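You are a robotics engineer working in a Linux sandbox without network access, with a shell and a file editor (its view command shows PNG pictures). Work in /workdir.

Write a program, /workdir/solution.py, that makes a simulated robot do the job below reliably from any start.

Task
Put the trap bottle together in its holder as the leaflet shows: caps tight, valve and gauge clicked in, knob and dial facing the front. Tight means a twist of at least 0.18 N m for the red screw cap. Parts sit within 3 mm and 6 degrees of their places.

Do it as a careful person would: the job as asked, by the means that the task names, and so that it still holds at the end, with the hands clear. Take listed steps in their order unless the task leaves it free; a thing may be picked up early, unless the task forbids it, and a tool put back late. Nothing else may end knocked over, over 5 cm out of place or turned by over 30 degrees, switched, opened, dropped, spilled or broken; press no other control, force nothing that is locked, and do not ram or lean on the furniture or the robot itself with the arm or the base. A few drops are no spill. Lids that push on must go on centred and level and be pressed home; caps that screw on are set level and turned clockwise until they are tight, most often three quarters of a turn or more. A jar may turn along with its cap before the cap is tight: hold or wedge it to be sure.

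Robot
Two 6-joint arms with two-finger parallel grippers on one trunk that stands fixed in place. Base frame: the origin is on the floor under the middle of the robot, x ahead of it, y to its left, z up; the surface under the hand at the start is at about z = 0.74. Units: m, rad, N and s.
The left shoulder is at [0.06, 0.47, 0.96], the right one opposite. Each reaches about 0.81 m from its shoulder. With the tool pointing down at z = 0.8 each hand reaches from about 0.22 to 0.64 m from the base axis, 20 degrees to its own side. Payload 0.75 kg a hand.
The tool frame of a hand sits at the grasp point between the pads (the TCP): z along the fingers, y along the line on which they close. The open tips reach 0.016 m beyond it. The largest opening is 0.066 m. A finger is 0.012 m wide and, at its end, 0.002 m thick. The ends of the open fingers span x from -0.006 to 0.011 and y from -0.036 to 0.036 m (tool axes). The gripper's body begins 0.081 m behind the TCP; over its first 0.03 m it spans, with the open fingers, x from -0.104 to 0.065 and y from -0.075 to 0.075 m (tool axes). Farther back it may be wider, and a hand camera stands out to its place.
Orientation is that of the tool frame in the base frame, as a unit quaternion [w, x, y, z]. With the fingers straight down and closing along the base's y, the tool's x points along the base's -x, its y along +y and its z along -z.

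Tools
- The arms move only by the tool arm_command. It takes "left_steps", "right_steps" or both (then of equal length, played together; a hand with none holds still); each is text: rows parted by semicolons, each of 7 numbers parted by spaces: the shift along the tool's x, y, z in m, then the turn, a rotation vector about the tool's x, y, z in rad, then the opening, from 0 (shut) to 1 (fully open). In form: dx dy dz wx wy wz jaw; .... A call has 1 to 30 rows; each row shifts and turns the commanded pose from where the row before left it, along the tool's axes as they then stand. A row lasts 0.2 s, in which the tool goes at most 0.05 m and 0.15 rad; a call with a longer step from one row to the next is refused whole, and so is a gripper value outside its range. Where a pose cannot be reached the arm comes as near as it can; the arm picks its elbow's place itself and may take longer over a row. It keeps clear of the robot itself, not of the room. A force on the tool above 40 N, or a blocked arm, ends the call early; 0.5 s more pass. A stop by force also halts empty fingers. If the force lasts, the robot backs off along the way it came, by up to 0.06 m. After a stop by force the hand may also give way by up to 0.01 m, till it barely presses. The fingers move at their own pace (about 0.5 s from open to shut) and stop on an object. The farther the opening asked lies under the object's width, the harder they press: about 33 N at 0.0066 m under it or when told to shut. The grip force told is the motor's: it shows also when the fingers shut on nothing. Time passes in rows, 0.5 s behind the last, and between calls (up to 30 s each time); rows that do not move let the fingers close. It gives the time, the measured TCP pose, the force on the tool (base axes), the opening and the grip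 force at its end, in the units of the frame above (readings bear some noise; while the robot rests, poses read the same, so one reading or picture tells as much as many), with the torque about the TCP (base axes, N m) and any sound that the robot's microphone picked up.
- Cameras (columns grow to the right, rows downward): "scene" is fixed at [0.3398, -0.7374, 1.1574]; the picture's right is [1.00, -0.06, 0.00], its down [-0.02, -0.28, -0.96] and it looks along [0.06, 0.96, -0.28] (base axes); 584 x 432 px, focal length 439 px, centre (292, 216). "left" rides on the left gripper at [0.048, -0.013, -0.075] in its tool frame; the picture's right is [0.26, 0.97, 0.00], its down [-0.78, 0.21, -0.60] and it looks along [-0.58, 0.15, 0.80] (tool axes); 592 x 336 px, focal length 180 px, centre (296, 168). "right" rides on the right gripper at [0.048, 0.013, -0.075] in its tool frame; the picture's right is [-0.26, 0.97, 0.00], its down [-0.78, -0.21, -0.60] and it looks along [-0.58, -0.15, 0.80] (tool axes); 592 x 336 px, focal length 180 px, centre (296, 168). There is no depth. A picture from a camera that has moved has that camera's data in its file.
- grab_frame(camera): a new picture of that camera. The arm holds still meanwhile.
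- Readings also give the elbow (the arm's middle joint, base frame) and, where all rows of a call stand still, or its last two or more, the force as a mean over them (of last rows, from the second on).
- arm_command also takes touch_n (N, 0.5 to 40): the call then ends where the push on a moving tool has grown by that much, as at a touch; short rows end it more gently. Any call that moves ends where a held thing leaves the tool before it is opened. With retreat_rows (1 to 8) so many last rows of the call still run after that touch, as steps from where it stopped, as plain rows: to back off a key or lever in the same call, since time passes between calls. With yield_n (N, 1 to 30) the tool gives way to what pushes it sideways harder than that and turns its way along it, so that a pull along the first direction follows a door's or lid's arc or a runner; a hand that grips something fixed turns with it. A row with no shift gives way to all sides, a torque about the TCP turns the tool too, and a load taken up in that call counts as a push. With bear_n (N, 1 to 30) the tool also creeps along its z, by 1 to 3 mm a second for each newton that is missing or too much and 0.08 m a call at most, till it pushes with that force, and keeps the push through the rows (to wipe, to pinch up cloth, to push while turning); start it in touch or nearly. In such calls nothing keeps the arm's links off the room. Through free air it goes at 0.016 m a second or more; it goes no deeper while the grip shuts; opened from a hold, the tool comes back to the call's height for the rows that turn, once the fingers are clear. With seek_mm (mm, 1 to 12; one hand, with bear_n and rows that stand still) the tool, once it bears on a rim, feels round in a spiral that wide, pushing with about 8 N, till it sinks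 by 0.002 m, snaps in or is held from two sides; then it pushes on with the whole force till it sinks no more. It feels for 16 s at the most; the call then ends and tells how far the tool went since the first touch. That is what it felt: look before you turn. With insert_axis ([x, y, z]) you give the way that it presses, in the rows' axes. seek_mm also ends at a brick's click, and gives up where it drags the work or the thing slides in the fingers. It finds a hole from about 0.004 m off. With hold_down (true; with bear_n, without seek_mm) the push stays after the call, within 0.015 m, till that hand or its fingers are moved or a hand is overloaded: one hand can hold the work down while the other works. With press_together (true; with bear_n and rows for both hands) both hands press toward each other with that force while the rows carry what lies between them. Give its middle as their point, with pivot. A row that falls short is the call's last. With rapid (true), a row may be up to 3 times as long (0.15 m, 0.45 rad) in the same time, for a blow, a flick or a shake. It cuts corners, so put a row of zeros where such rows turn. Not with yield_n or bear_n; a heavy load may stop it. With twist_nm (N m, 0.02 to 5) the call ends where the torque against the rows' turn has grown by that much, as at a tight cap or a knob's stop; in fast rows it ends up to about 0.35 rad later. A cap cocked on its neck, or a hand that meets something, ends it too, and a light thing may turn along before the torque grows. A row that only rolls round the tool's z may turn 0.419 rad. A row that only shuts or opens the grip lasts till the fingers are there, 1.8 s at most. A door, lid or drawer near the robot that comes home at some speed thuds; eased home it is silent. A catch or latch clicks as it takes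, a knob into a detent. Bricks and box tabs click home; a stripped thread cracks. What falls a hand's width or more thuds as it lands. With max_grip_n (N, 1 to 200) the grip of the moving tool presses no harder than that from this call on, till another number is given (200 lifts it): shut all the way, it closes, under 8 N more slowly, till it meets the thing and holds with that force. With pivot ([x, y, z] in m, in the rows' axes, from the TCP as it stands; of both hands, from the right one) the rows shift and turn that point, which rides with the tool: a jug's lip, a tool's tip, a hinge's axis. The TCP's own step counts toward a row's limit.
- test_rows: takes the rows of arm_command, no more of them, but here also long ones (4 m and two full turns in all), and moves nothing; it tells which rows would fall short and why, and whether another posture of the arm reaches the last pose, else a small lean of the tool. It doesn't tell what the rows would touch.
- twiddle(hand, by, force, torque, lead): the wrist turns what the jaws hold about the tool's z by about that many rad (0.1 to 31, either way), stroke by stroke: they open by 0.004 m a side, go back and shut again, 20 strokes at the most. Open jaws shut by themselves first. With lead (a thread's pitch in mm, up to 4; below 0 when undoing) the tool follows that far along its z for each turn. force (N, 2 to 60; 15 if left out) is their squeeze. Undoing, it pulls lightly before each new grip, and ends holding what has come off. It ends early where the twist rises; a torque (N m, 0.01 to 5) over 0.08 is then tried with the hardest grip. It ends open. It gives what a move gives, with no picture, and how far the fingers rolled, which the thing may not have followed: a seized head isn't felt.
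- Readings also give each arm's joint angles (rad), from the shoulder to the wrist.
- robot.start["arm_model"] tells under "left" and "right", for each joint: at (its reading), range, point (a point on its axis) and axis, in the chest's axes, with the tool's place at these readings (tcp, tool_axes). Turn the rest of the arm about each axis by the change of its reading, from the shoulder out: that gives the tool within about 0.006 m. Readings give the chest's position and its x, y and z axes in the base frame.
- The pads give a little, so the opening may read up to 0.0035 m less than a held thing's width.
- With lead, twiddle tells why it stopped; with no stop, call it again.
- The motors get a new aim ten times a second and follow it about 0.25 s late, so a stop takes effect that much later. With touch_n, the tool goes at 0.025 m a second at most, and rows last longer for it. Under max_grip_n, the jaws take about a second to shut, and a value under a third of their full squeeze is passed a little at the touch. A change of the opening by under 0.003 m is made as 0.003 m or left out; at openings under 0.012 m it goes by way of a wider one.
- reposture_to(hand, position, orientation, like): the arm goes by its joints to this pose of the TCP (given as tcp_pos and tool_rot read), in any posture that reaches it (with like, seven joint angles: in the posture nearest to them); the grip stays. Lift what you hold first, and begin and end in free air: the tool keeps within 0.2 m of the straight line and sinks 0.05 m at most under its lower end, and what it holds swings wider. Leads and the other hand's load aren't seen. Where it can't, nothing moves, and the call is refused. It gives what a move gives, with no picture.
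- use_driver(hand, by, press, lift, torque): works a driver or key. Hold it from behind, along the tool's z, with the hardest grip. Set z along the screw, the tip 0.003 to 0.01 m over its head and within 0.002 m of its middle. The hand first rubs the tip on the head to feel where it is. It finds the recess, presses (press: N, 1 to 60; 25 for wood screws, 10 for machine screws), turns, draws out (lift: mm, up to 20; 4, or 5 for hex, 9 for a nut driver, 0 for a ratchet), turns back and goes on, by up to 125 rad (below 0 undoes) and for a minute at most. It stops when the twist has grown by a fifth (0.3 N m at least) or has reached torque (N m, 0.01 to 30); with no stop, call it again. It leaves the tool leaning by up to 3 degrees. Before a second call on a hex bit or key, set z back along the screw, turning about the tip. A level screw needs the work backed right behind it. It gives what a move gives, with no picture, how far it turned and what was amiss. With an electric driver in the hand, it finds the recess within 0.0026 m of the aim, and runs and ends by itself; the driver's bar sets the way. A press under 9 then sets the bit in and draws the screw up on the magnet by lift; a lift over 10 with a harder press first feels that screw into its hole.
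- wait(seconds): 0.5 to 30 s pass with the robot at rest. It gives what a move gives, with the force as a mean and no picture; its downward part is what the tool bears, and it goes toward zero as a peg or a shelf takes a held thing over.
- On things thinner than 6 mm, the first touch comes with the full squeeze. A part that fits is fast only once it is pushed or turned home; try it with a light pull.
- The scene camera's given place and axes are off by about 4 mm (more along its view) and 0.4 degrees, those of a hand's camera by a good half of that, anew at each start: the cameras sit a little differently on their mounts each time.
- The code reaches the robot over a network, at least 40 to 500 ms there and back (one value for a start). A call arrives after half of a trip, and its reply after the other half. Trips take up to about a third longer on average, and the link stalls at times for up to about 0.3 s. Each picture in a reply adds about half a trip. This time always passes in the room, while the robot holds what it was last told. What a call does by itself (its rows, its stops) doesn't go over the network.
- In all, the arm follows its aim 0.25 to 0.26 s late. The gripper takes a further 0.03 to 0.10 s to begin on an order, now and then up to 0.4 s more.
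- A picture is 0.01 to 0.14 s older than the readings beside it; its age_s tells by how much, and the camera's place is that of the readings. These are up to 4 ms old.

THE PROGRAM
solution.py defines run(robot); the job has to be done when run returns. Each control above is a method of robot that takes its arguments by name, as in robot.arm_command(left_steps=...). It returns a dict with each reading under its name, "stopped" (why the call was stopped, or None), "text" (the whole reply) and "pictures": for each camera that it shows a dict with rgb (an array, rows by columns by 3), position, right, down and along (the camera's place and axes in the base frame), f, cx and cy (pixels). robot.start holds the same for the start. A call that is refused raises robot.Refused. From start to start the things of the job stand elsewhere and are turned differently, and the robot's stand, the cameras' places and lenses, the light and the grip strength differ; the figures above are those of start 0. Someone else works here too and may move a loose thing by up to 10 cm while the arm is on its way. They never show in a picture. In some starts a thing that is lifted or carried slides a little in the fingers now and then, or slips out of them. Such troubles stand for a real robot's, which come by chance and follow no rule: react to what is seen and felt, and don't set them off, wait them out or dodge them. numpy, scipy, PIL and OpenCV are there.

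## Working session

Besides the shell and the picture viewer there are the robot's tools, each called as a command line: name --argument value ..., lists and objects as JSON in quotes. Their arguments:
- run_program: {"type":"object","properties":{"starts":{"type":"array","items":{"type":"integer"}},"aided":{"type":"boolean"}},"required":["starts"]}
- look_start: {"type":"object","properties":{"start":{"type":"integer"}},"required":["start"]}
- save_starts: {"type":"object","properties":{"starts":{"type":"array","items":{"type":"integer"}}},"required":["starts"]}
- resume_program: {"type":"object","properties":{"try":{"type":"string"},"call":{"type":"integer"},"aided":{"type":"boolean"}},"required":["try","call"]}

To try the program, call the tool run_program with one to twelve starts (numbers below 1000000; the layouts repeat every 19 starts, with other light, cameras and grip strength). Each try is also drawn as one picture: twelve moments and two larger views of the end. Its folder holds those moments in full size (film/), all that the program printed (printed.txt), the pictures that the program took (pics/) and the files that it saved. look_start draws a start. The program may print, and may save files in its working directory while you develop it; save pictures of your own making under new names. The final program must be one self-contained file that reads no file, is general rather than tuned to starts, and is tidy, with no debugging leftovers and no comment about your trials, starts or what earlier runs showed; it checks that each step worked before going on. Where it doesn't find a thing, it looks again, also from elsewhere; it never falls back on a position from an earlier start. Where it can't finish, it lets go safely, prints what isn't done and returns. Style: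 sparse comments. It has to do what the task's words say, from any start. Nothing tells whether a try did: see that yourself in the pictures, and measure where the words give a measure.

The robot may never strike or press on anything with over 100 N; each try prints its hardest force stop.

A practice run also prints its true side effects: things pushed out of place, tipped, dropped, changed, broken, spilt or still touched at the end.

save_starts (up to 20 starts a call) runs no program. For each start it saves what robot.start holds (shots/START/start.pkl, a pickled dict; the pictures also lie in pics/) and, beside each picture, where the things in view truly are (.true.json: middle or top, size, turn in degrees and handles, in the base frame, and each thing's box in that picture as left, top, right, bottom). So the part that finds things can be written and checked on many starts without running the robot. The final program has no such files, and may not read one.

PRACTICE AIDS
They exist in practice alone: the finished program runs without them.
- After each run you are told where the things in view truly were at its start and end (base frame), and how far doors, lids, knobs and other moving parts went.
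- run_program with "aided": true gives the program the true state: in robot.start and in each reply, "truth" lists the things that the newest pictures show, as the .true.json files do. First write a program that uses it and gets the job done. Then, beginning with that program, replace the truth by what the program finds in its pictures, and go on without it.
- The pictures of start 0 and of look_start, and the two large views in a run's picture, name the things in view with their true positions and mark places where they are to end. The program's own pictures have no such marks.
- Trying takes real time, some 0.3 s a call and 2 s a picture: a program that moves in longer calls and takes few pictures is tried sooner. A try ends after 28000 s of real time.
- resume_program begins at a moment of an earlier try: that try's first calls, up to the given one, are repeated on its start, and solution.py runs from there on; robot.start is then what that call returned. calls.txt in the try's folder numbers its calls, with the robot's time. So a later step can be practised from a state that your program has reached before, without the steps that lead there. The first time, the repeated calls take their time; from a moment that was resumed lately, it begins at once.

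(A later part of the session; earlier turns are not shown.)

resume_program --try "023_start0" --call 42 --aided true

```text
start 0: the program crashed; ended at 1880 s after 800 calls; force stops 0; side effects: none; picture: runs/024_start0/film.png
truly, at the start (base frame, m): three-neck bottle middle [0.486, -0.144, 0.81], turned 141.0 degrees; long dip tube middle [0.581, 0.229, 0.833], turned -95.0 degrees; short outlet tube middle [0.577, 0.177, 0.876], turned -95.0 degrees; red screw cap middle [0.328, 0.199, 0.749], turned -49.0 degrees; red screw cap middle [0.393, 0.218, 0.749], turned -49.0 degrees; vent valve middle [0.305, -0.025, 0.782], turned -97.0 degrees; vacuum gauge middle [0.305, -0.091, 0.789], turned -97.0 degrees; fitting block middle [0.309, -0.061, 0.753], turned -97.0 degrees; yellow vial middle [0.46, 0.815, 0.774], turned -90.0 degrees; blue vial middle [0.512, 0.815, 0.774], turned -90.0 degrees; orange lead middle [0.359, -0.302, 0.743]; orange plug middle [0.451, -0.279, 0.746], turned 90.0 degrees; tap block middle [0.538, 0.75, 0.749], turned -90.0 degrees; cartridge block middle [0.538, 0.685, 0.749], turned -90.0 degrees; vial block middle [0.538, 0.815, 0.749], turned -90.0 degrees; red vial middle [0.564, 0.815, 0.774], turned -90.0 degrees
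truly, at the end (base frame, m): three-neck bottle middle [0.47, 0.091, 0.816], turned -92.0 degrees; long dip tube middle [0.484, 0.128, 0.847], turned -94.0 degrees; short outlet tube middle [0.482, 0.054, 0.89], turned -92.0 degrees; red screw cap middle [0.484, 0.128, 0.883], turned -6.0 degrees; vent valve middle [0.305, -0.025, 0.782], turned -97.0 degrees; tube stand middle [0.579, 0.203, 0.806], turned -95.0 degrees; orange lead middle [0.359, -0.492, 0.743]; orange plug middle [0.451, -0.516, 0.746], turned 90.0 degrees; orange plug middle [0.451, -0.469, 0.746], turned 90.0 degrees; leaflet middle [0.771, -0.013, 0.873], turned -79.0 degrees; orange lead middle [0.359, -0.397, 0.743]; fitting block middle [0.309, -0.061, 0.753], turned -97.0 degrees; orange plug middle [0.451, -0.421, 0.746], turned 90.0 degrees; orange plug middle [0.451, -0.374, 0.746], turned 90.0 degrees; orange lead middle [0.359, -0.302, 0.743]; orange plug middle [0.451, -0.326, 0.746], turned 90.0 degrees
-0.6  2.9  0.9] yaw -93/-8 tilt 1.0/0 | bottle: d[-1.   2.5  0.4] yaw -93/-94 tilt 0.1/0
== stage 766 after left cap, clock 1688, real 2893
   769 1693s confirm left cap like 0.43 moved [ 0.   1.   0.1 -0.7 -2.3  7.9]
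         truth left cap: d[-1.   2.3  1.1] yaw -93/-8 tilt 0.2/0
   771 1695s confirm left cap like 0.39 moved [ 0.1  0.3 -0.4 -1.3  3.4  3.2]
         truth left cap: d[-1.2  2.   0.8] yaw -93/-8 tilt 0.0/0
   778 1706s stroke 0 turned 91 depth 0.0 [-6.8  1.1  2.5] [ 1.  0. 13.] None
   782 1718s stroke 1 turned 90 depth 0.0 [-3.3  1.4  2.1] [ 8. 23. 15.] None
   786 1729s stroke 2 turned 90 depth 0.0 [-6.9  2.6  0.8] [-1. -9. 30.] None
   790 1740s stroke 3 turned 91 depth 0.0 [-6.5  1.   2.9] [6. 1. 2.] None
   794 1751s stroke 4 turned 90 depth 0.0 [-9.3  3.3  0.1] [-3.  4. 40.] None
   798 1762s stroke 5 turned 90 depth 0.0 [-6.1  2.7  0.7] [ 3. -1. 29.] None
   802 1774s stroke 6 turned 90 depth 0.0 [-5.7  1.7 -0.6] [ 7. 16. 32.] None
   806 1784s stroke 7 turned 90 depth 0.0 [-6.2  1.6 -1.5] [-1.  5. 33.] None
   810 1795s stroke 8 turned 91 depth 0.0 [-6.4 -0.7  2.4] [ 2.  3. 14.] None
   814 1806s stroke 9 turned 91 depth 0.0 [-8.1 -0.3  3.6] [-8.  2. 13.] None
   818 1818s stroke 10 turned 89 depth 0.0 [-7.9  3.   0.7] [-1. 10. 33.] None
   822 1829s stroke 11 turned 91 depth 0.0 [-6.5  0.3  3. ] [ 2. -1. 22.] None
   826 1841s stroke 12 turned 91 depth 0.0 [-6.6 -0.7  0.4] [ -4. -11.   4.] None
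   830 1853s stroke 13 turned 91 depth 0.0 [-5.8 -0.3  3. ] [ 2. 14.  8.] None
   835 1865s stroke 14 turned 91 depth 0.0 [-4.9  0.3  0.8] [ 1.  0. -1.] None
   839 1878s stroke 15 turned 91 depth 0.0 [-6.6  1.5 -0.6] [-6. -1.  3.] None
   842 1880s measure left cap agree [[0.68, 245.51]] change [-0.2 -0.7 -0.1 -9.3 17.5 -0. ] off [-0.2 -0.7 -0.1 -9.3 17.5 -0. ]
         truth left cap: d[-0.5  2.   0.9] yaw -91/-6 tilt 1.0/0 | bottle: d[-1.4  1.2  0.4] yaw -91/-92 tilt 0.1/0
== stage 842 after left cap, clock 1880, real 3251
Traceback (most recent call last):
  File "solution.py", line 5, in run
    for p in job.parts: job.install(p)
                        ~~~~~~~~~~~^^^
  File "/workdir/dev/trap.py", line 1357, in install
    raise Failed("the %s is not in its place" % part.name)
trap.Failed: the left cap is not in its place
```

```bash
cd /workdir && cut -c1-230 runs/024_start0/printed.txt | head -135
```

```text
   42 0s decide bottle right lean 12 [420. -80. 740.]
   45 98s confirm bottle like 0.34 moved [-0.2  0.3  0.   0.  -0.  -6.1]
         truth bottle: d[-0.6  1.7  0. ] yaw 141/141 tilt 0.0/0
   47 100s confirm bottle like 0.27 moved [-0.   0.4 -0.   0.  -0.  -2.6]
         truth bottle: d[-0.9  1.9  0. ] yaw 141/141 tilt 0.0/0
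== stage 50 after bottle, clock 105, real 15
   50 105s decide bottle right lean 12 [420. -80. 740.]
== stage 55 after bottle, clock 117, real 35
   55 117s decide bottle left lean 33 goal
   59 127s confirm bottle like 0.21 moved [-0.7 -0.8  0.   0.  -0.  16.5]
         truth bottle: d[-0.6  1.   0. ] yaw -69/-69 tilt 0.0/0
   61 129s confirm bottle like 0.22 moved [-0.3 -0.3  0.   0.  -0.   5.6]
         truth bottle: d[-0.4  1.3  0. ] yaw -69/-69 tilt 0.0/0
== stage 70 after bottle, clock 139, real 64
   70 139s decide bottle left lean 32 goal
   78 152s measure bottle agree [[0.32, 633.8], [0.47, 494.56]] change [  0.9   0.3  -0.1   4.2  -7.1 -12.6] off [  1.    0.3  37.    4.5 -12.  -12.5]
         truth bottle: d[-1.4  1.8  0.4] yaw -91/-91 tilt 0.7/0
   87 161s lower bottle settled 0.2 to 17.0 [ 0.3 -0.  17.8] [ 0.4  0.1 -3.2]
   88 162s lower bottle settled 0.2 to 4.0 [ 1.1 -0.4  5. ] [ 0.8 -0.1 -2.7]
   92 166s lower bottle settled 1.1 to -2.0 [ 1.1 -0.1  0.5] [-0.7  1.8  0.6]
   97 169s measure bottle agree [[0.31, 765.8], [0.37, 504.45]] change [-1.1 -0.2 -0.2  3.2 -0.4  6.4] off [-1.1 -0.2 -0.2  3.2 -0.4 11. ]
         truth bottle: d[-2.1  0.9  0.1] yaw -89/-90 tilt 0.2/0
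== stage 97 after bottle, clock 169, real 124
   97 169s decide long tube left lean 35 goal
   101 179s confirm long tube like 0.52 moved [ 0.3 -0.3  0.   5.4  3.  -2. ]
         truth long tube: d[-1.8  2.6  0.2] yaw -95/-95 tilt 0.2/0
   103 181s confirm long tube like 0.53 moved [-0.2 -0.1  0.   2.   0.8 -0.2]
         truth long tube: d[-1.6  2.6  0.2] yaw -95/-95 tilt 0.4/0
== stage 109 after long tube, clock 190, real 152
   109 190s decide long tube left lean 35 goal
   115 199s measure long tube agree [[0.56, 269.03], [0.54, 139.86]] change [  1.3   0.5   0.4 -16.5  -8.6   9.9] off [  0.8   1.1 124.4 -21.1  -6.8   8.1]
         truth long tube: d[-0.   2.   0.6] yaw -89/-90 tilt 1.3/1 | bottle: d[-1.4  0.8  0.2] yaw -90/-90 tilt 0.0/0
   121 203s measure long tube agree [[0.53, 269.17], [0.57, 139.79]] change [  0.8   0.8   0.8   6.2   1.8 -17. ] off [ -0.7   2.  127.1  13.5   8.8 -18.4]
         truth long tube: d[-0.4  1.3  0.6] yaw -90/-90 tilt 0.9/1 | bottle: d[-0.3  1.1 -0.5] yaw -89/-90 tilt 0.0/0
   131 212s lower long tube settled 0.3 to 106.0 [ -1.    0.9 105. ] [0.2 0.3 1.5]
   132 216s lower long tube settled 0.3 to 8.5 [-1.1  0.4  7.5] [-0.7 -0.4  2. ]
   133 218s lower long tube settled 0.5 to 2.5 [ 0.5 -1.2  5.6] [-1.1  0.1  5.5]
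   134 219s press 6 sunk 0.2 [ 0.6 -0.9  5.4] [ 1.4 -0.8  9.6]
   135 220s press 11 sunk 0.5 [ 0.4 -0.8  5.1] [ 1.9 -0.7 12.4]
   136 221s press 16 sunk 1.2 [-0.2 -0.8  4.4] [ 3.2 -1.5 15.8]
   137 222s press 20 sunk 4.8 [-1.  -0.4  0.8] [ 5.  -3.9 18.2]
   142 226s measure long tube agree [[0.57, 198.97], [0.43, 152.24]] change [ 0.2 -1.1 -1.2 20.1 12.6  0. ] off [ 0.2 -1.1  1.  20.1 12.7  1.2]
         truth long tube: d[-0.6  1.6  0.1] yaw -89/-89 tilt 1.4/1 | bottle: d[-0.9 -0.4 -0.9] yaw -89/-90 tilt 0.0/0
== stage 142 after long tube, clock 226, real 210
   142 226s decide short tube left lean 35 goal
   146 234s confirm short tube like 0.59 moved [ 0.   0.3 -0.   0.5 -0.9 -1.1]
         truth short tube: d[-0.9  2.6  0.3] yaw -95/-95 tilt 0.1/0
   148 235s confirm short tube like 0.67 moved [-0.1  0.4 -0.1  5.2 -1.3  2.1]
         truth short tube: d[-0.8  2.2  0.2] yaw -95/-95 tilt 0.3/0
== stage 155 after short tube, clock 244, real 236
   155 244s decide short tube left lean 35 goal
   161 257s measure short tube agree [[0.54, 209.47], [0.51, 129.11]] change [ 0.9  1.4 -0.9  9.4  2.6  3. ] off [ 0.   2.1 40.1 15.   3.9  3.1]
         truth short tube: d[-0.7  1.4  0.7] yaw -89/-89 tilt 0.9/0 | bottle: d[-0.8  1.8 -0.5] yaw -89/-90 tilt 0.0/0
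   171 266s lower short tube settled 0.9 to 20.0 [ 1.8  0.4 21.3] [0.6 0.1 1. ]
   172 268s lower short tube settled 0.9 to 8.5 [ 2.4 -0.2  9.8] [ 0.7 -0.3  1.8]
   174 270s lower short tube settled 0.4 to 2.5 [ 0.7 -1.5  5.6] [-2.5  2.2  3.6]
   175 271s press 6 sunk -0.0 [ 0.5 -1.2  5.6] [ 2.  -0.7  8. ]
   176 272s press 11 sunk 1.3 [-0.1 -0.8  4.3] [ 0.5 -1.6 11. ]
   177 273s press 16 sunk 5.1 [-0.3 -0.5  0.5] [-1.1  1.1 17.4]
   182 277s measure short tube agree [[0.64, 202.69], [0.58, 155.97]] change [-0.7 -0.2 -2.6  4.8 -2.4  0. ] off [-0.7 -0.2 -0.4  4.8 -2.4  2.6]
         truth short tube: d[-0.7  1.4 -0.3] yaw -89/-89 tilt 0.3/0 | bottle: d[-1.8  1.4  0.1] yaw -89/-89 tilt 0.0/0
== stage 182 after short tube, clock 277, real 305
   182 277s decide left cap left lean 30 goal
   187 293s confirm left cap like 0.71 moved [-0.  -0.5 -0.  -0.   0.   0. ]
         truth left cap: d[-1.9  1.6  0.7] yaw 90/-49 tilt 0.0/0
   189 294s confirm left cap like 0.71 moved [ 0.1 -0.2  0.  -0.   0.  -0. ]
         truth left cap: d[-1.7  1.4  0.7] yaw 90/-49 tilt 0.0/0
== stage 195 after left cap, clock 301, real 339
   195 301s decide left cap left lean 30 goal
   202 316s measure left cap agree [[0.63, 293.83], [0.61, 136.86]] change [  1.9  -0.5   0.8  -6.6  16.5 -13.1] off [   1.5    1.2   60.3  -14.8   10.6 1030.2]
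         truth left cap: d[-0.7  2.1  0.6] yaw -29/-168 tilt 1.0/0 | bottle: d[-0.9  1.4 -0.4] yaw -88/-89 tilt 0.0/0
   205 317s measure left cap agree [[0.65, 293.73], [0.58, 141.01]] change [ 0.6 -0.  -0.1  1.5  0.7 -5.4] off [   0.8    1.2   59.8    3.7   -0.4 1039.8]
         truth left cap: d[-0.8  1.7 -0.1] yaw -29/-168 tilt 0.2/1 | bottle: d[-0.6  1.8 -0.5] yaw -88/-89 tilt 0.1/0
   207 321s lower left cap settled 0.3 to 24.0 [-0.8 -0.1 23.9] [ 0.4 -0.7  1.8]
   208 322s lower left cap settled 0.3 to 13.0 [-0.4 -0.5 13. ] [ 1.  -0.8  1.3]
   209 323s lower left cap settled 0.6 to 7.0 [-0.3 -0.2  8.8] [0.2 1.1 5.1]
   214 326s measure left cap agree [[0.68, 228.12], [0.65, 179.84]] change [ 0.1  0.3 -0.3  2.5 12.4 -0. ] off [  -0.2    0.3    8.7   -4.2   12.6 1041.4]
         truth left cap: d[-0.8  1.8  0.1] yaw -29/-168 tilt 0.7/0 | bottle: d[-1.   1.2 -0.3] yaw -89/-89 tilt 0.1/0
== stage 214 after left cap, clock 326, real 384
   218 337s confirm left cap like 0.45 moved [ 0.4  0.3  0.6  9.6  4.1 10.8]
         truth left cap: d[-1.2  1.8  0.7] yaw -88/-168 tilt 0.6/0
   220 338s confirm left cap like 0.41 moved [ 0.1 -0.2 -0.2 -6.4 -8.4 -4.5]
         truth left cap: d[-1.3  1.9  0.5] yaw -89/-168 tilt 0.4/0
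   225 348s stroke 0 turned 90 depth 7.9 [-4.   1.6  2. ] [3. 6. 6.] None
   230 360s stroke 1 turned 90 depth 7.0 [-5.7  3.2  4.3] [-16.  -5.   8.] None
   234 371s stroke 2 turned 89 depth 6.2 [-4.4  2.5  2.4] [-11.   1.   8.] None
   238 383s stroke 3 turned 89 depth 5.3 [-5.8  2.8  3.9] [-9.  0.  8.] None
   242 394s stroke 4 turned 89 depth 4.4 [-6.   1.6  3.3] [ -1. -21.  10.] None
   246 405s stroke 5 turned 89 depth 3.5 [-5.2  3.   3.7] [-15.  -3.  10.] None
   251 417s stroke 6 turned 89 depth 2.7 [-4.3  2.1  3.3] [-15.  13.   9.] None
   255 428s stroke 7 turned 89 depth 1.8 [-4.5  2.9  4.4] [-10.  -1.   5.] None
   259 439s stroke 8 turned 89 depth 0.9 [-4.3  2.1  3.2] [-16. -27.   7.] None
   263 451s stroke 9 turned 89 depth 0.1 [-4.   2.1  2.1] [  0. -25.  15.] None
   270 465s stroke 10 turned 89 depth 0.0 [-4.4  7.2  4. ] [ 0. 13. -2.] None
   274 476s stroke 11 turned 89 depth 0.0 [-4.1  1.2  2.6] [ 5.  8. 35.] None
   278 487s stroke 12 turned 90 depth 0.0 [-5.3 -0.8  6. ] [20. -6.  4.] None
   282 498s stroke 13 turned 90 depth 0.0 [-5.7 -0.3  4.2] [ 2. -5. 11.] None
   286 510s stroke 14 turned 91 depth 0.0 [-4.6 -2.6  5.2] [7. 5. 8.] None
   290 522s stroke 15 turned 90 depth 0.0 [-6.7 -0.5  4.3] [3. 2. 6.] None
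   293 526s measure left cap agree [[0.63, 248.18]] change [  0.2  -0.3   0.  -14.8  -3.6  -0. ] off [  0.2  -0.3   0.  -14.8  -3.6  -0. ]
         truth left cap: d[-1.1  1.9  0.8] yaw -90/2 tilt 0.8/0 | bottle: d[-1.1  1.3  0.1] yaw -90/-90 tilt 0.1/0
== stage 293 after left cap, clock 526, real 732
   296 531s confirm left cap like 0.43 moved [ 0.4  0.2 -0.3 -1.6 -0.4 17.3]
         truth left cap: d[-1.3  1.5  0.5] yaw -89/2 tilt 0.1/0
   298 533s confirm left cap like 0.39 moved [  0.6  -0.    0.5 -13.  -13.3   3.8]
         truth left cap: d[-1.7  1.4  1. ] yaw -89/2 tilt 1.2/0
   303 543s stroke 0 turned 89 depth 0.0 [-4.8  1.7  2.3] [ -8. -13.  38.] None
   308 555s stroke 1 turned 90 depth 0.0 [-6.4 -0.5  4.4] [3. 1. 2.] None
   312 566s stroke 2 turned 90 depth 0.0 [-5.7 -1.   4.6] [9. 5. 6.] None
   316 578s stroke 3 turned 89 depth 0.0 [-4.2  0.2  1.4] [-13. -19.  37.] None
   320 589s stroke 4 turned 89 depth 0.0 [-4.1  0.2  1.2] [-10. -31.  41.] None
   324 600s stroke 5 turned 89 depth 0.0 [-4.4  1.9  1.5] [ -8. -15.  22.] None
   328 612s stroke 6 turned 89 depth 0.0 [-4.5 -1.4  2.4] [-4. -8. 43.] None
   332 624s stroke 7 turned 89 depth 0.0 [-3.6 -1.7  2.4] [-11.  -7.  34.] None
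   336 635s stroke 8 turned 89 depth 0.0 [-6.2  5.3  3.7] [ -5. -12.  31.] None
   342 648s stroke 9 turned 88 depth 0.0 [-5.7  5.7  3.4] [-3. -7. 30.] None
   347 660s stroke 10 turned 89 depth 0.0 [-3.5  1.5  1.1] [ 4.  3. 36.] None
   351 670s stroke 11 turned 88 depth 0.0 [-7.2  4.9  2.6] [-1. -8. 31.] None
      [355 682s] stopped in row 19 (left hand): the held thing left the tool; the commanded pose is now the measured one
   355 682s stroke 12 turned 88 depth 0.0 [ 2.5 -0.2 -0.8] [2. 5. 3.] stopped in row 19 (left hand): the held thing left the tool; the commanded pose is now the measured one
   360 694s stroke 13 turned 91 depth 0.0 [-5.   0.4  4. ] [5. 0. 1.] None
   364 706s stroke 14 turned 91 depth 0.0 [-3.7  0.8  5.2] [ 8. -1.  2.] None
   368 717s stroke 15 turned 90 depth 0.0 [-1.4 -0.5  1.5] [-10. -31.  29.] None
   371 720s measure left cap agree [[0.66, 219.67]] change [ -0.2  -0.1  -0.1 -18.4   1.6  -0. ] off [ -0.2  -0.1  -0.1 -18.4   1.6  -0. ]
         truth left cap: d[-0.5  2.3  1.2] yaw -92/-4 tilt 1.0/0 | bottle: d[-0.8  2.3  0.6] yaw -92/-92 tilt 0.1/0
== stage 371 after left cap, clock 720, real 1128
   374 725s confirm left cap like 0.44 moved [ 0.3  0.9 -0.2  4.5  1.  13. ]
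         truth left cap: d[-1.   1.5  1. ] yaw -91/-4 tilt 0.3/0
   376 727s confirm left cap like 0.40 moved [ -0.2  -0.2  -0.5  -7.8 -11.2   4.1]
         truth left cap: d[-0.7  1.7  0.5] yaw -91/-4 tilt 0.7/0
      [381 733s] stopped in row 4 (left hand): the torque grew by the amount asked; the commanded pose is now the measured one
   381 733s stroke 0 turned 4 depth 0.0 [-1.7  0.7  0.2] [ 5.  4. -5.] stopped in row 4 (left hand): the torque grew by the amount asked; the commanded pose is now the measured one
   387 742s stroke 1 turned 88 depth 0.0 [-3.4  5.   4.3] [-7. -4. 34.] None
   391 753s stroke 2 turned 88 depth 0.0 [-4.4  4.6  3.4] [ -4. -10.  28.] None
   395 764s stroke 3 turned 89 depth 0.0 [-3.4  1.5  2.6] [  3. -29.  41.] None
```

```bash
cd /workdir; ls; wc -l src/*.py dev/*.py; cat solution.py; cat src/a_kin.py src/b_arm.py
```

```text
dev
pics
runs
shots
solution.py
src
start0
v
   120 src/a_kin.py
   159 src/b_arm.py
   221 src/c_shapes.py
   300 src/d_sight.py
   186 src/e_plan.py
   380 src/f_job.py
    46 dev/base.py
     3 dev/build.py
    39 dev/design.py
    31 dev/dims.py
    66 dev/dry.py
    63 dev/ex2.py
    20 dev/expl.py
    44 dev/fitk.py
    26 dev/fitk2.py
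    64 dev/geo.py
    90 dev/geofit.py
    93 dev/geofit2.py
    19 dev/h0.py
    99 dev/harness.py
    31 dev/hull.py
    43 dev/kin.py
    10 dev/mont.py
     8 dev/plot.py
     5 dev/pr.py
    14 dev/refit.py
     6 dev/see.py
    77 dev/sfm.py
    26 dev/sfm2.py
    12 dev/show.py
     2 dev/sub.py
    11 dev/t1.py
    28 dev/t10.py
    14 dev/t11.py
    11 dev/t12.py
    14 dev/t13.py
    11 dev/t2.py
    11 dev/t3.py
    13 dev/t4.py
     6 dev/t5.py
    11 dev/t6.py
    20 dev/t7.py
    14 dev/t8.py
     6 dev/t9.py
  1370 dev/trap.py
    26 dev/zoom.py
  3869 total
import sys; sys.path.insert(0,'/workdir/dev')
from harness import *
def run(robot):
    job=start(robot,'/workdir/runs/023_start0/stage_42.pkl')
    for p in job.parts: job.install(p)
    for a in job.arms: job.park(a)
"""Assembles the trap bottle: bottle into holder, tubes, caps, vent valve, gauge."""
import functools
import itertools

import cv2
import numpy as np
from scipy.linalg import block_diag
from scipy.spatial import ConvexHull
from scipy.spatial.transform import Rotation

PI = np.pi
TABLE = 0.74
UP = np.array([0.0, 0.0, 1.0])
SIDE = {"left": -1.0, "right": 1.0}
inv, norm, rad = np.linalg.inv, np.linalg.norm, np.radians


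class Failed(Exception):
    """A step did not work."""


# ---------------------------------------------------------------- poses

def turn(axis, angle):
    angle = np.asarray(angle, float)
    i, j = (axis + 1) % 3, (axis + 2) % 3
    M = np.zeros(angle.shape + (4, 4))
    M[..., 3, 3] = M[..., axis, axis] = 1
    M[..., i, i] = M[..., j, j] = np.cos(angle)
    M[..., j, i] = np.sin(angle)
    M[..., i, j] = -np.sin(angle)
    return M


def shift(x=0.0, y=0.0, z=0.0):
    x, y, z = np.broadcast_arrays(x, y, z)
    M = np.tile(np.eye(4), x.shape + (1, 1))
    M[..., 0, 3], M[..., 1, 3], M[..., 2, 3] = x, y, z
    return M


def twist(v):
    M = shift(*v[:3])
    M[:3, :3] = Rotation.from_rotvec(v[3:]).as_matrix()
    return M


def untwist(M):
    return np.r_[M[:3, 3], Rotation.from_matrix(M[:3, :3]).as_rotvec()]


def apply(M, points):
    return points @ M[:3, :3].T + M[:3, 3]


def standing(x, y, yaw=0.0, z=TABLE):
    return shift(x, y, z) @ turn(2, yaw)


def raised(M, height):
    return shift(z=height) @ M


def yaw_of(M):
    return np.arctan2(M[1, 0] - M[0, 1], M[0, 0] + M[1, 1])


def lean_of(M):
    return np.arccos(np.clip(M[2, 2], -1, 1))


def wrap(angle):
    return (angle + PI) % (2 * PI) - PI


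def hand_pose(point, heading, lean, roll=0.0):
    """Fingers at a point, leaning from straight down toward a heading; roll 0 has the camera behind."""
    return shift(*point) @ turn(2, heading) @ turn(1, PI - np.asarray(lean)) @ turn(2, roll)


# ---------------------------------------------------------------- arm geometry

UPPER, ELBOW_OFFSET, FORE, WRIST = 0.3, 0.05955, 0.3, 0.2
Q_LOW = np.array([-2.9, -1.7, 0.2, -2.9, 0.3, -2.92])
Q_HIGH = np.array([2.9, 1.15, 3.0, 2.9, 2.1, 2.92])


def links(q):
    """Joint frames from the shoulder out, then the tool."""
    a = turn(2, q[..., 0])
    b = a @ turn(1, q[..., 1])
    c = b @ shift(ELBOW_OFFSET, 0, UPPER) @ turn(1, q[..., 2])
    d = c @ shift(z=FORE) @ turn(2, q[..., 3])
    e = d @ turn(1, q[..., 4])
    return a, b, c, d, e, e @ turn(2, q[..., 5]) @ shift(z=WRIST)


def forward(q):
    return links(q)[5]


def jacobian(q):
    frames = links(q)
    axes = np.array([F[:3, k] for F, k in zip(frames, (2, 1, 1, 2, 1, 2))])
    arms = frames[5][:3, 3] - np.array([F[:3, 3] for F in frames])
    return np.vstack([np.cross(axes, arms).T, axes.T])


def inverse(M):
    """Joint angles for tool poses in the shoulder's frame, and the reach left over."""
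    w = M[..., :3, 3] - WRIST * M[..., :3, 2]
    r, d = np.hypot(w[..., 0], w[..., 1]), norm(w, axis=-1)
    a, skew = np.hypot(UPPER, ELBOW_OFFSET), np.arctan2(ELBOW_OFFSET, UPPER)
    bend = np.arccos(np.clip((d * d - a * a - FORE ** 2) / (2 * a * FORE), -1, 1))
    q0 = np.arctan2(w[..., 1], w[..., 0])
    q1 = np.arctan2(r, w[..., 2]) - np.arctan2(FORE * np.sin(bend), a + FORE * np.cos(bend)) - skew
    W = turn(1, -q1 - bend - skew) @ turn(2, -q0) @ M
    q = [q0, q1, bend + skew, np.arctan2(W[..., 1, 2], W[..., 0, 2]),
         np.arccos(np.clip(W[..., 2, 2], -1, 1)), np.arctan2(W[..., 2, 1], -W[..., 2, 0])]
    return np.stack(q, -1), a + FORE - d


# ---------------------------------------------------------------- arm control

OPENING = 0.066
PLAY = np.array([4.0, 14.5, 9.5, 3.5, 3.5, 4.5]) * 1e-3
STIFFNESS = np.array([75.0, 260.0, 230.0, 64.0, 100.0, 22.0])
SAG = np.array([0.0, -24.0, -8.0, 0.0, -3.0, 0.0]) * 1e-3
# Uncertainty of an arm's mounting, its joint zeros and its camera's mounting.
ARM_SIGMA = np.r_[[0.004] * 3, 0.005, 0.005, 1e-4, [0.008] * 3, 0.03, 0.05, 0.05, [0.002] * 3, [0.004] * 3]


def quaternion_pose(position, wxyz):
    M = shift(*position)
    M[:3, :3] = Rotation.from_quat(np.roll(wxyz, -1)).as_matrix()
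    return M


def camera_pose(picture):
    u, _, v = np.linalg.svd(np.stack([picture[k] for k in ("right", "down", "along")], 1))
    M = shift(*picture["position"])
    M[:3, :3] = u @ v
    return M


class Arm:
    """Moves the true fingertips: joint readings are corrected by the calibration, aims by friction and sag."""

    def __init__(self, robot, hand):
        self.robot, self.hand = robot, hand
        model = robot.start["arm_model"][hand]
        self.shoulder = shift(model["point"][1][0], model["point"][1][1], round(robot.start["chest position"][2], 2))
        tool = shift(*np.add(model["tcp"], robot.start["chest position"]))
        tool[:3, :3] = Rotation.from_matrix(np.transpose(model["tool_axes"])).as_matrix()
        self.mount = inv(tool) @ camera_pose(robot.start["pictures"][hand])
        self.errors = np.zeros(18)
        self.read(robot.start)
        self.jaw = OPENING
        self.sag = SAG.copy()
        self.aim = self.q + SAG

    def read(self, reply):
        h, s = self.hand, SIDE[self.hand]
        q = np.array(reply[h + "_joint angles"])[[0, 1, 3, 4, 5, 6]] * [s, 1, 1, s, 1, s]
        seen = inv(self.shoulder) @ quaternion_pose(reply[h + "_tcp_pos"], reply[h + "_tool_rot"])
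        now = forward(q)
        miss = np.r_[seen[:3, 3] - now[:3, 3], untwist(seen @ inv(now))[3:]]
        weight = np.array([6.0, 6.0, 6.0, 1.0, 1.0, 1.0])
        J = jacobian(q) * weight[:, None]
        self.q = q + np.linalg.solve(J.T @ J + np.eye(6), J.T @ (miss * weight))
        self.gap = reply[h + "_finger_gap"]
        self.force = np.array(reply.get(h + "_mean force", reply[h + "_contact_force"]))
        self.torque = np.array(reply[h + "_ft_torque"])
        self.reply = reply

    def tool_at(self, q, errors=None):
        e = self.errors if errors is None else errors
        return self.shoulder @ twist(e[:6]) @ forward(q + e[6:12])

    def eye(self, errors=None):
        """The camera in the tool's frame."""
        return twist((self.errors if errors is None else errors)[12:]) @ self.mount

    @property
    def pose(self):
        return self.tool_at(self.q)

    def solve(self, poses):
        q, reach = inverse(inv(self.shoulder @ twist(self.errors[:6])) @ poses)
        return q - self.errors[6:12], reach

    def margin(self, poses):
        """Positive where poses are within reach and joint limits; 1 where they are comfortable."""
        q, reach = self.solve(poses)
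        limits = np.minimum(q - Q_LOW, Q_HIGH - q).min(-1)
        return np.minimum(np.minimum((reach - 0.012) / 0.025, limits / 0.25), 1)

    def send(self, aims, **options):
        jaw = " %.4f" % (self.jaw / OPENING)
        chain = [self.aim]
        for aim in aims:
            v = untwist(inv(forward(chain[-1])) @ forward(aim))
            chain += list(np.linspace(chain[-1], aim, int(max(norm(v[:3]) / 0.045, norm(v[3:]) / 0.135)) + 2)[1:])
        for k in range(0, len(chain) - 1, 30):
            poses = forward(np.array(chain[k:k + 31]))
            rows = ";".join(" ".join("%.6f" % v for v in untwist(M)) + jaw for M in inv(poses[:-1]) @ poses[1:])
            try:
                self.read(self.robot.arm_command(**{self.hand + "_steps": rows}, **options))
            except self.robot.Refused as refusal:
                raise Failed("a move of the %s arm was refused: %s" % (self.hand, refusal))
            self.aim = self.q + self.sag if self.reply["stopped"] else chain[k:k + 31][-1]
            if self.reply["stopped"]:
                if "twist_nm" in options:
                    break
                raise Failed("the %s arm was stopped: %s" % (self.hand, self.reply["stopped"]))
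        return self.reply["stopped"]

    def track(self, path, speed=0.12, free=True, **options):
        """Follows a path of joint angles; returns why it was stopped, if it was."""
        path = np.vstack([self.q, path])
        poses = forward(path)
        steps = np.array([untwist(M) for M in inv(poses[:-1]) @ poses[1:]])
        cost = np.max([norm(steps[:, :3], axis=1) / (0.2 * speed), norm(steps[:, 3:], axis=1) / min(0.125, speed),
                       np.abs(np.diff(path, axis=0)).max(1) / 0.2], 0)
        clock = np.r_[0, np.cumsum(cost + 1e-6)]
        ticks = np.linspace(0, clock[-1], int(np.ceil(clock[-1])) + 1)
        q = np.stack([np.interp(ticks, clock, joint) for joint in path.T], 1)
        way = np.sign(np.diff(q, axis=0)) * (np.ptp(path, axis=0) > 0.0007)
        aims = q[1:] + self.sag + PLAY * way
        if np.abs(aims[0] - self.aim).max() > 0.02 and clock[-1] > 1:
            aims = np.vstack([q[0] + self.sag + PLAY * way[0], aims])
        if self.send(aims, **options):
            return self.reply["stopped"]
        if free:
            lag = self.aim - self.q
            moved = np.abs(q[-1] - q[max(-3, -len(q))]) > 0.003
            self.sag += 0.5 * moved * (lag - PLAY * way[-1] - self.sag)
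            self.sag = np.clip(self.sag, lag - 1.2 * PLAY, lag + 1.2 * PLAY)
        return None

    def follow(self, poses, speed=0.12, free=True, **options):
        q, reach = self.solve(np.asarray(poses))
        if reach.min() < 0.002 or np.abs(np.diff(np.vstack([self.q, q]), axis=0)).max() > 1.0:
            raise Failed("the %s arm cannot follow its path" % self.hand)
        return self.track(q, speed, free, **options)

    def line(self, goal, speed=0.1, free=True, **options):
        start = self.pose
        v = untwist(inv(start) @ goal)
        n = int(norm(v[:3]) / 0.005 + norm(v[3:]) / 0.1) + 1
        return self.follow([start @ twist(v * k / n) for k in range(1, n + 1)], speed, free, **options)

    def settle(self, goal, tolerance=0.0008, point=None, slack_z=2.0, tries=8):
        """Nudges the arm till a point that rides with the tool is in place; returns how far off it is left."""
        point = np.zeros(3) if point is None else point
        for k in range(tries + 1):
            now = self.pose
            miss = (apply(goal, point) - apply(now, point)) / [1, 1, slack_z]
            off = max(norm(miss), 0.06 * norm(untwist(inv(now) @ goal)[3:]))
            if off < tolerance or k == tries:
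                return off
            self.follow([goal])

    def press(self, goal, force, point, rows=3):
        """Holds the line of a goal pose while a point that rides with the tool pushes straight down."""
        q = self.solve(raised(goal, (apply(self.pose, point) - apply(goal, point))[2]))[0]
        J = jacobian(q)
        way = np.linalg.lstsq(J, -np.r_[UP, 0, 0, 0], rcond=None)[0]
        load = J.T @ np.r_[-UP, np.cross(goal[:3, :3] @ point, -UP)] * force
        aim = q + self.sag + PLAY * np.clip(way, -1, 1) * np.clip(force / 4, -1, 1) + load / STIFFNESS
        return self.send(np.linspace(self.aim, aim, rows + 1)[1:])

    def grip(self, opening, **options):
        self.jaw = float(np.clip(opening, 0, OPENING))
        self.send(self.aim[None], **options)

    def bear(self, weight, point):
        """Makes up for the sag under a weight at a point in the room."""
        self.sag = self.sag + jacobian(self.q).T @ np.r_[UP, np.cross(point - self.pose[:3, 3], UP)] * weight / STIFFNESS
```

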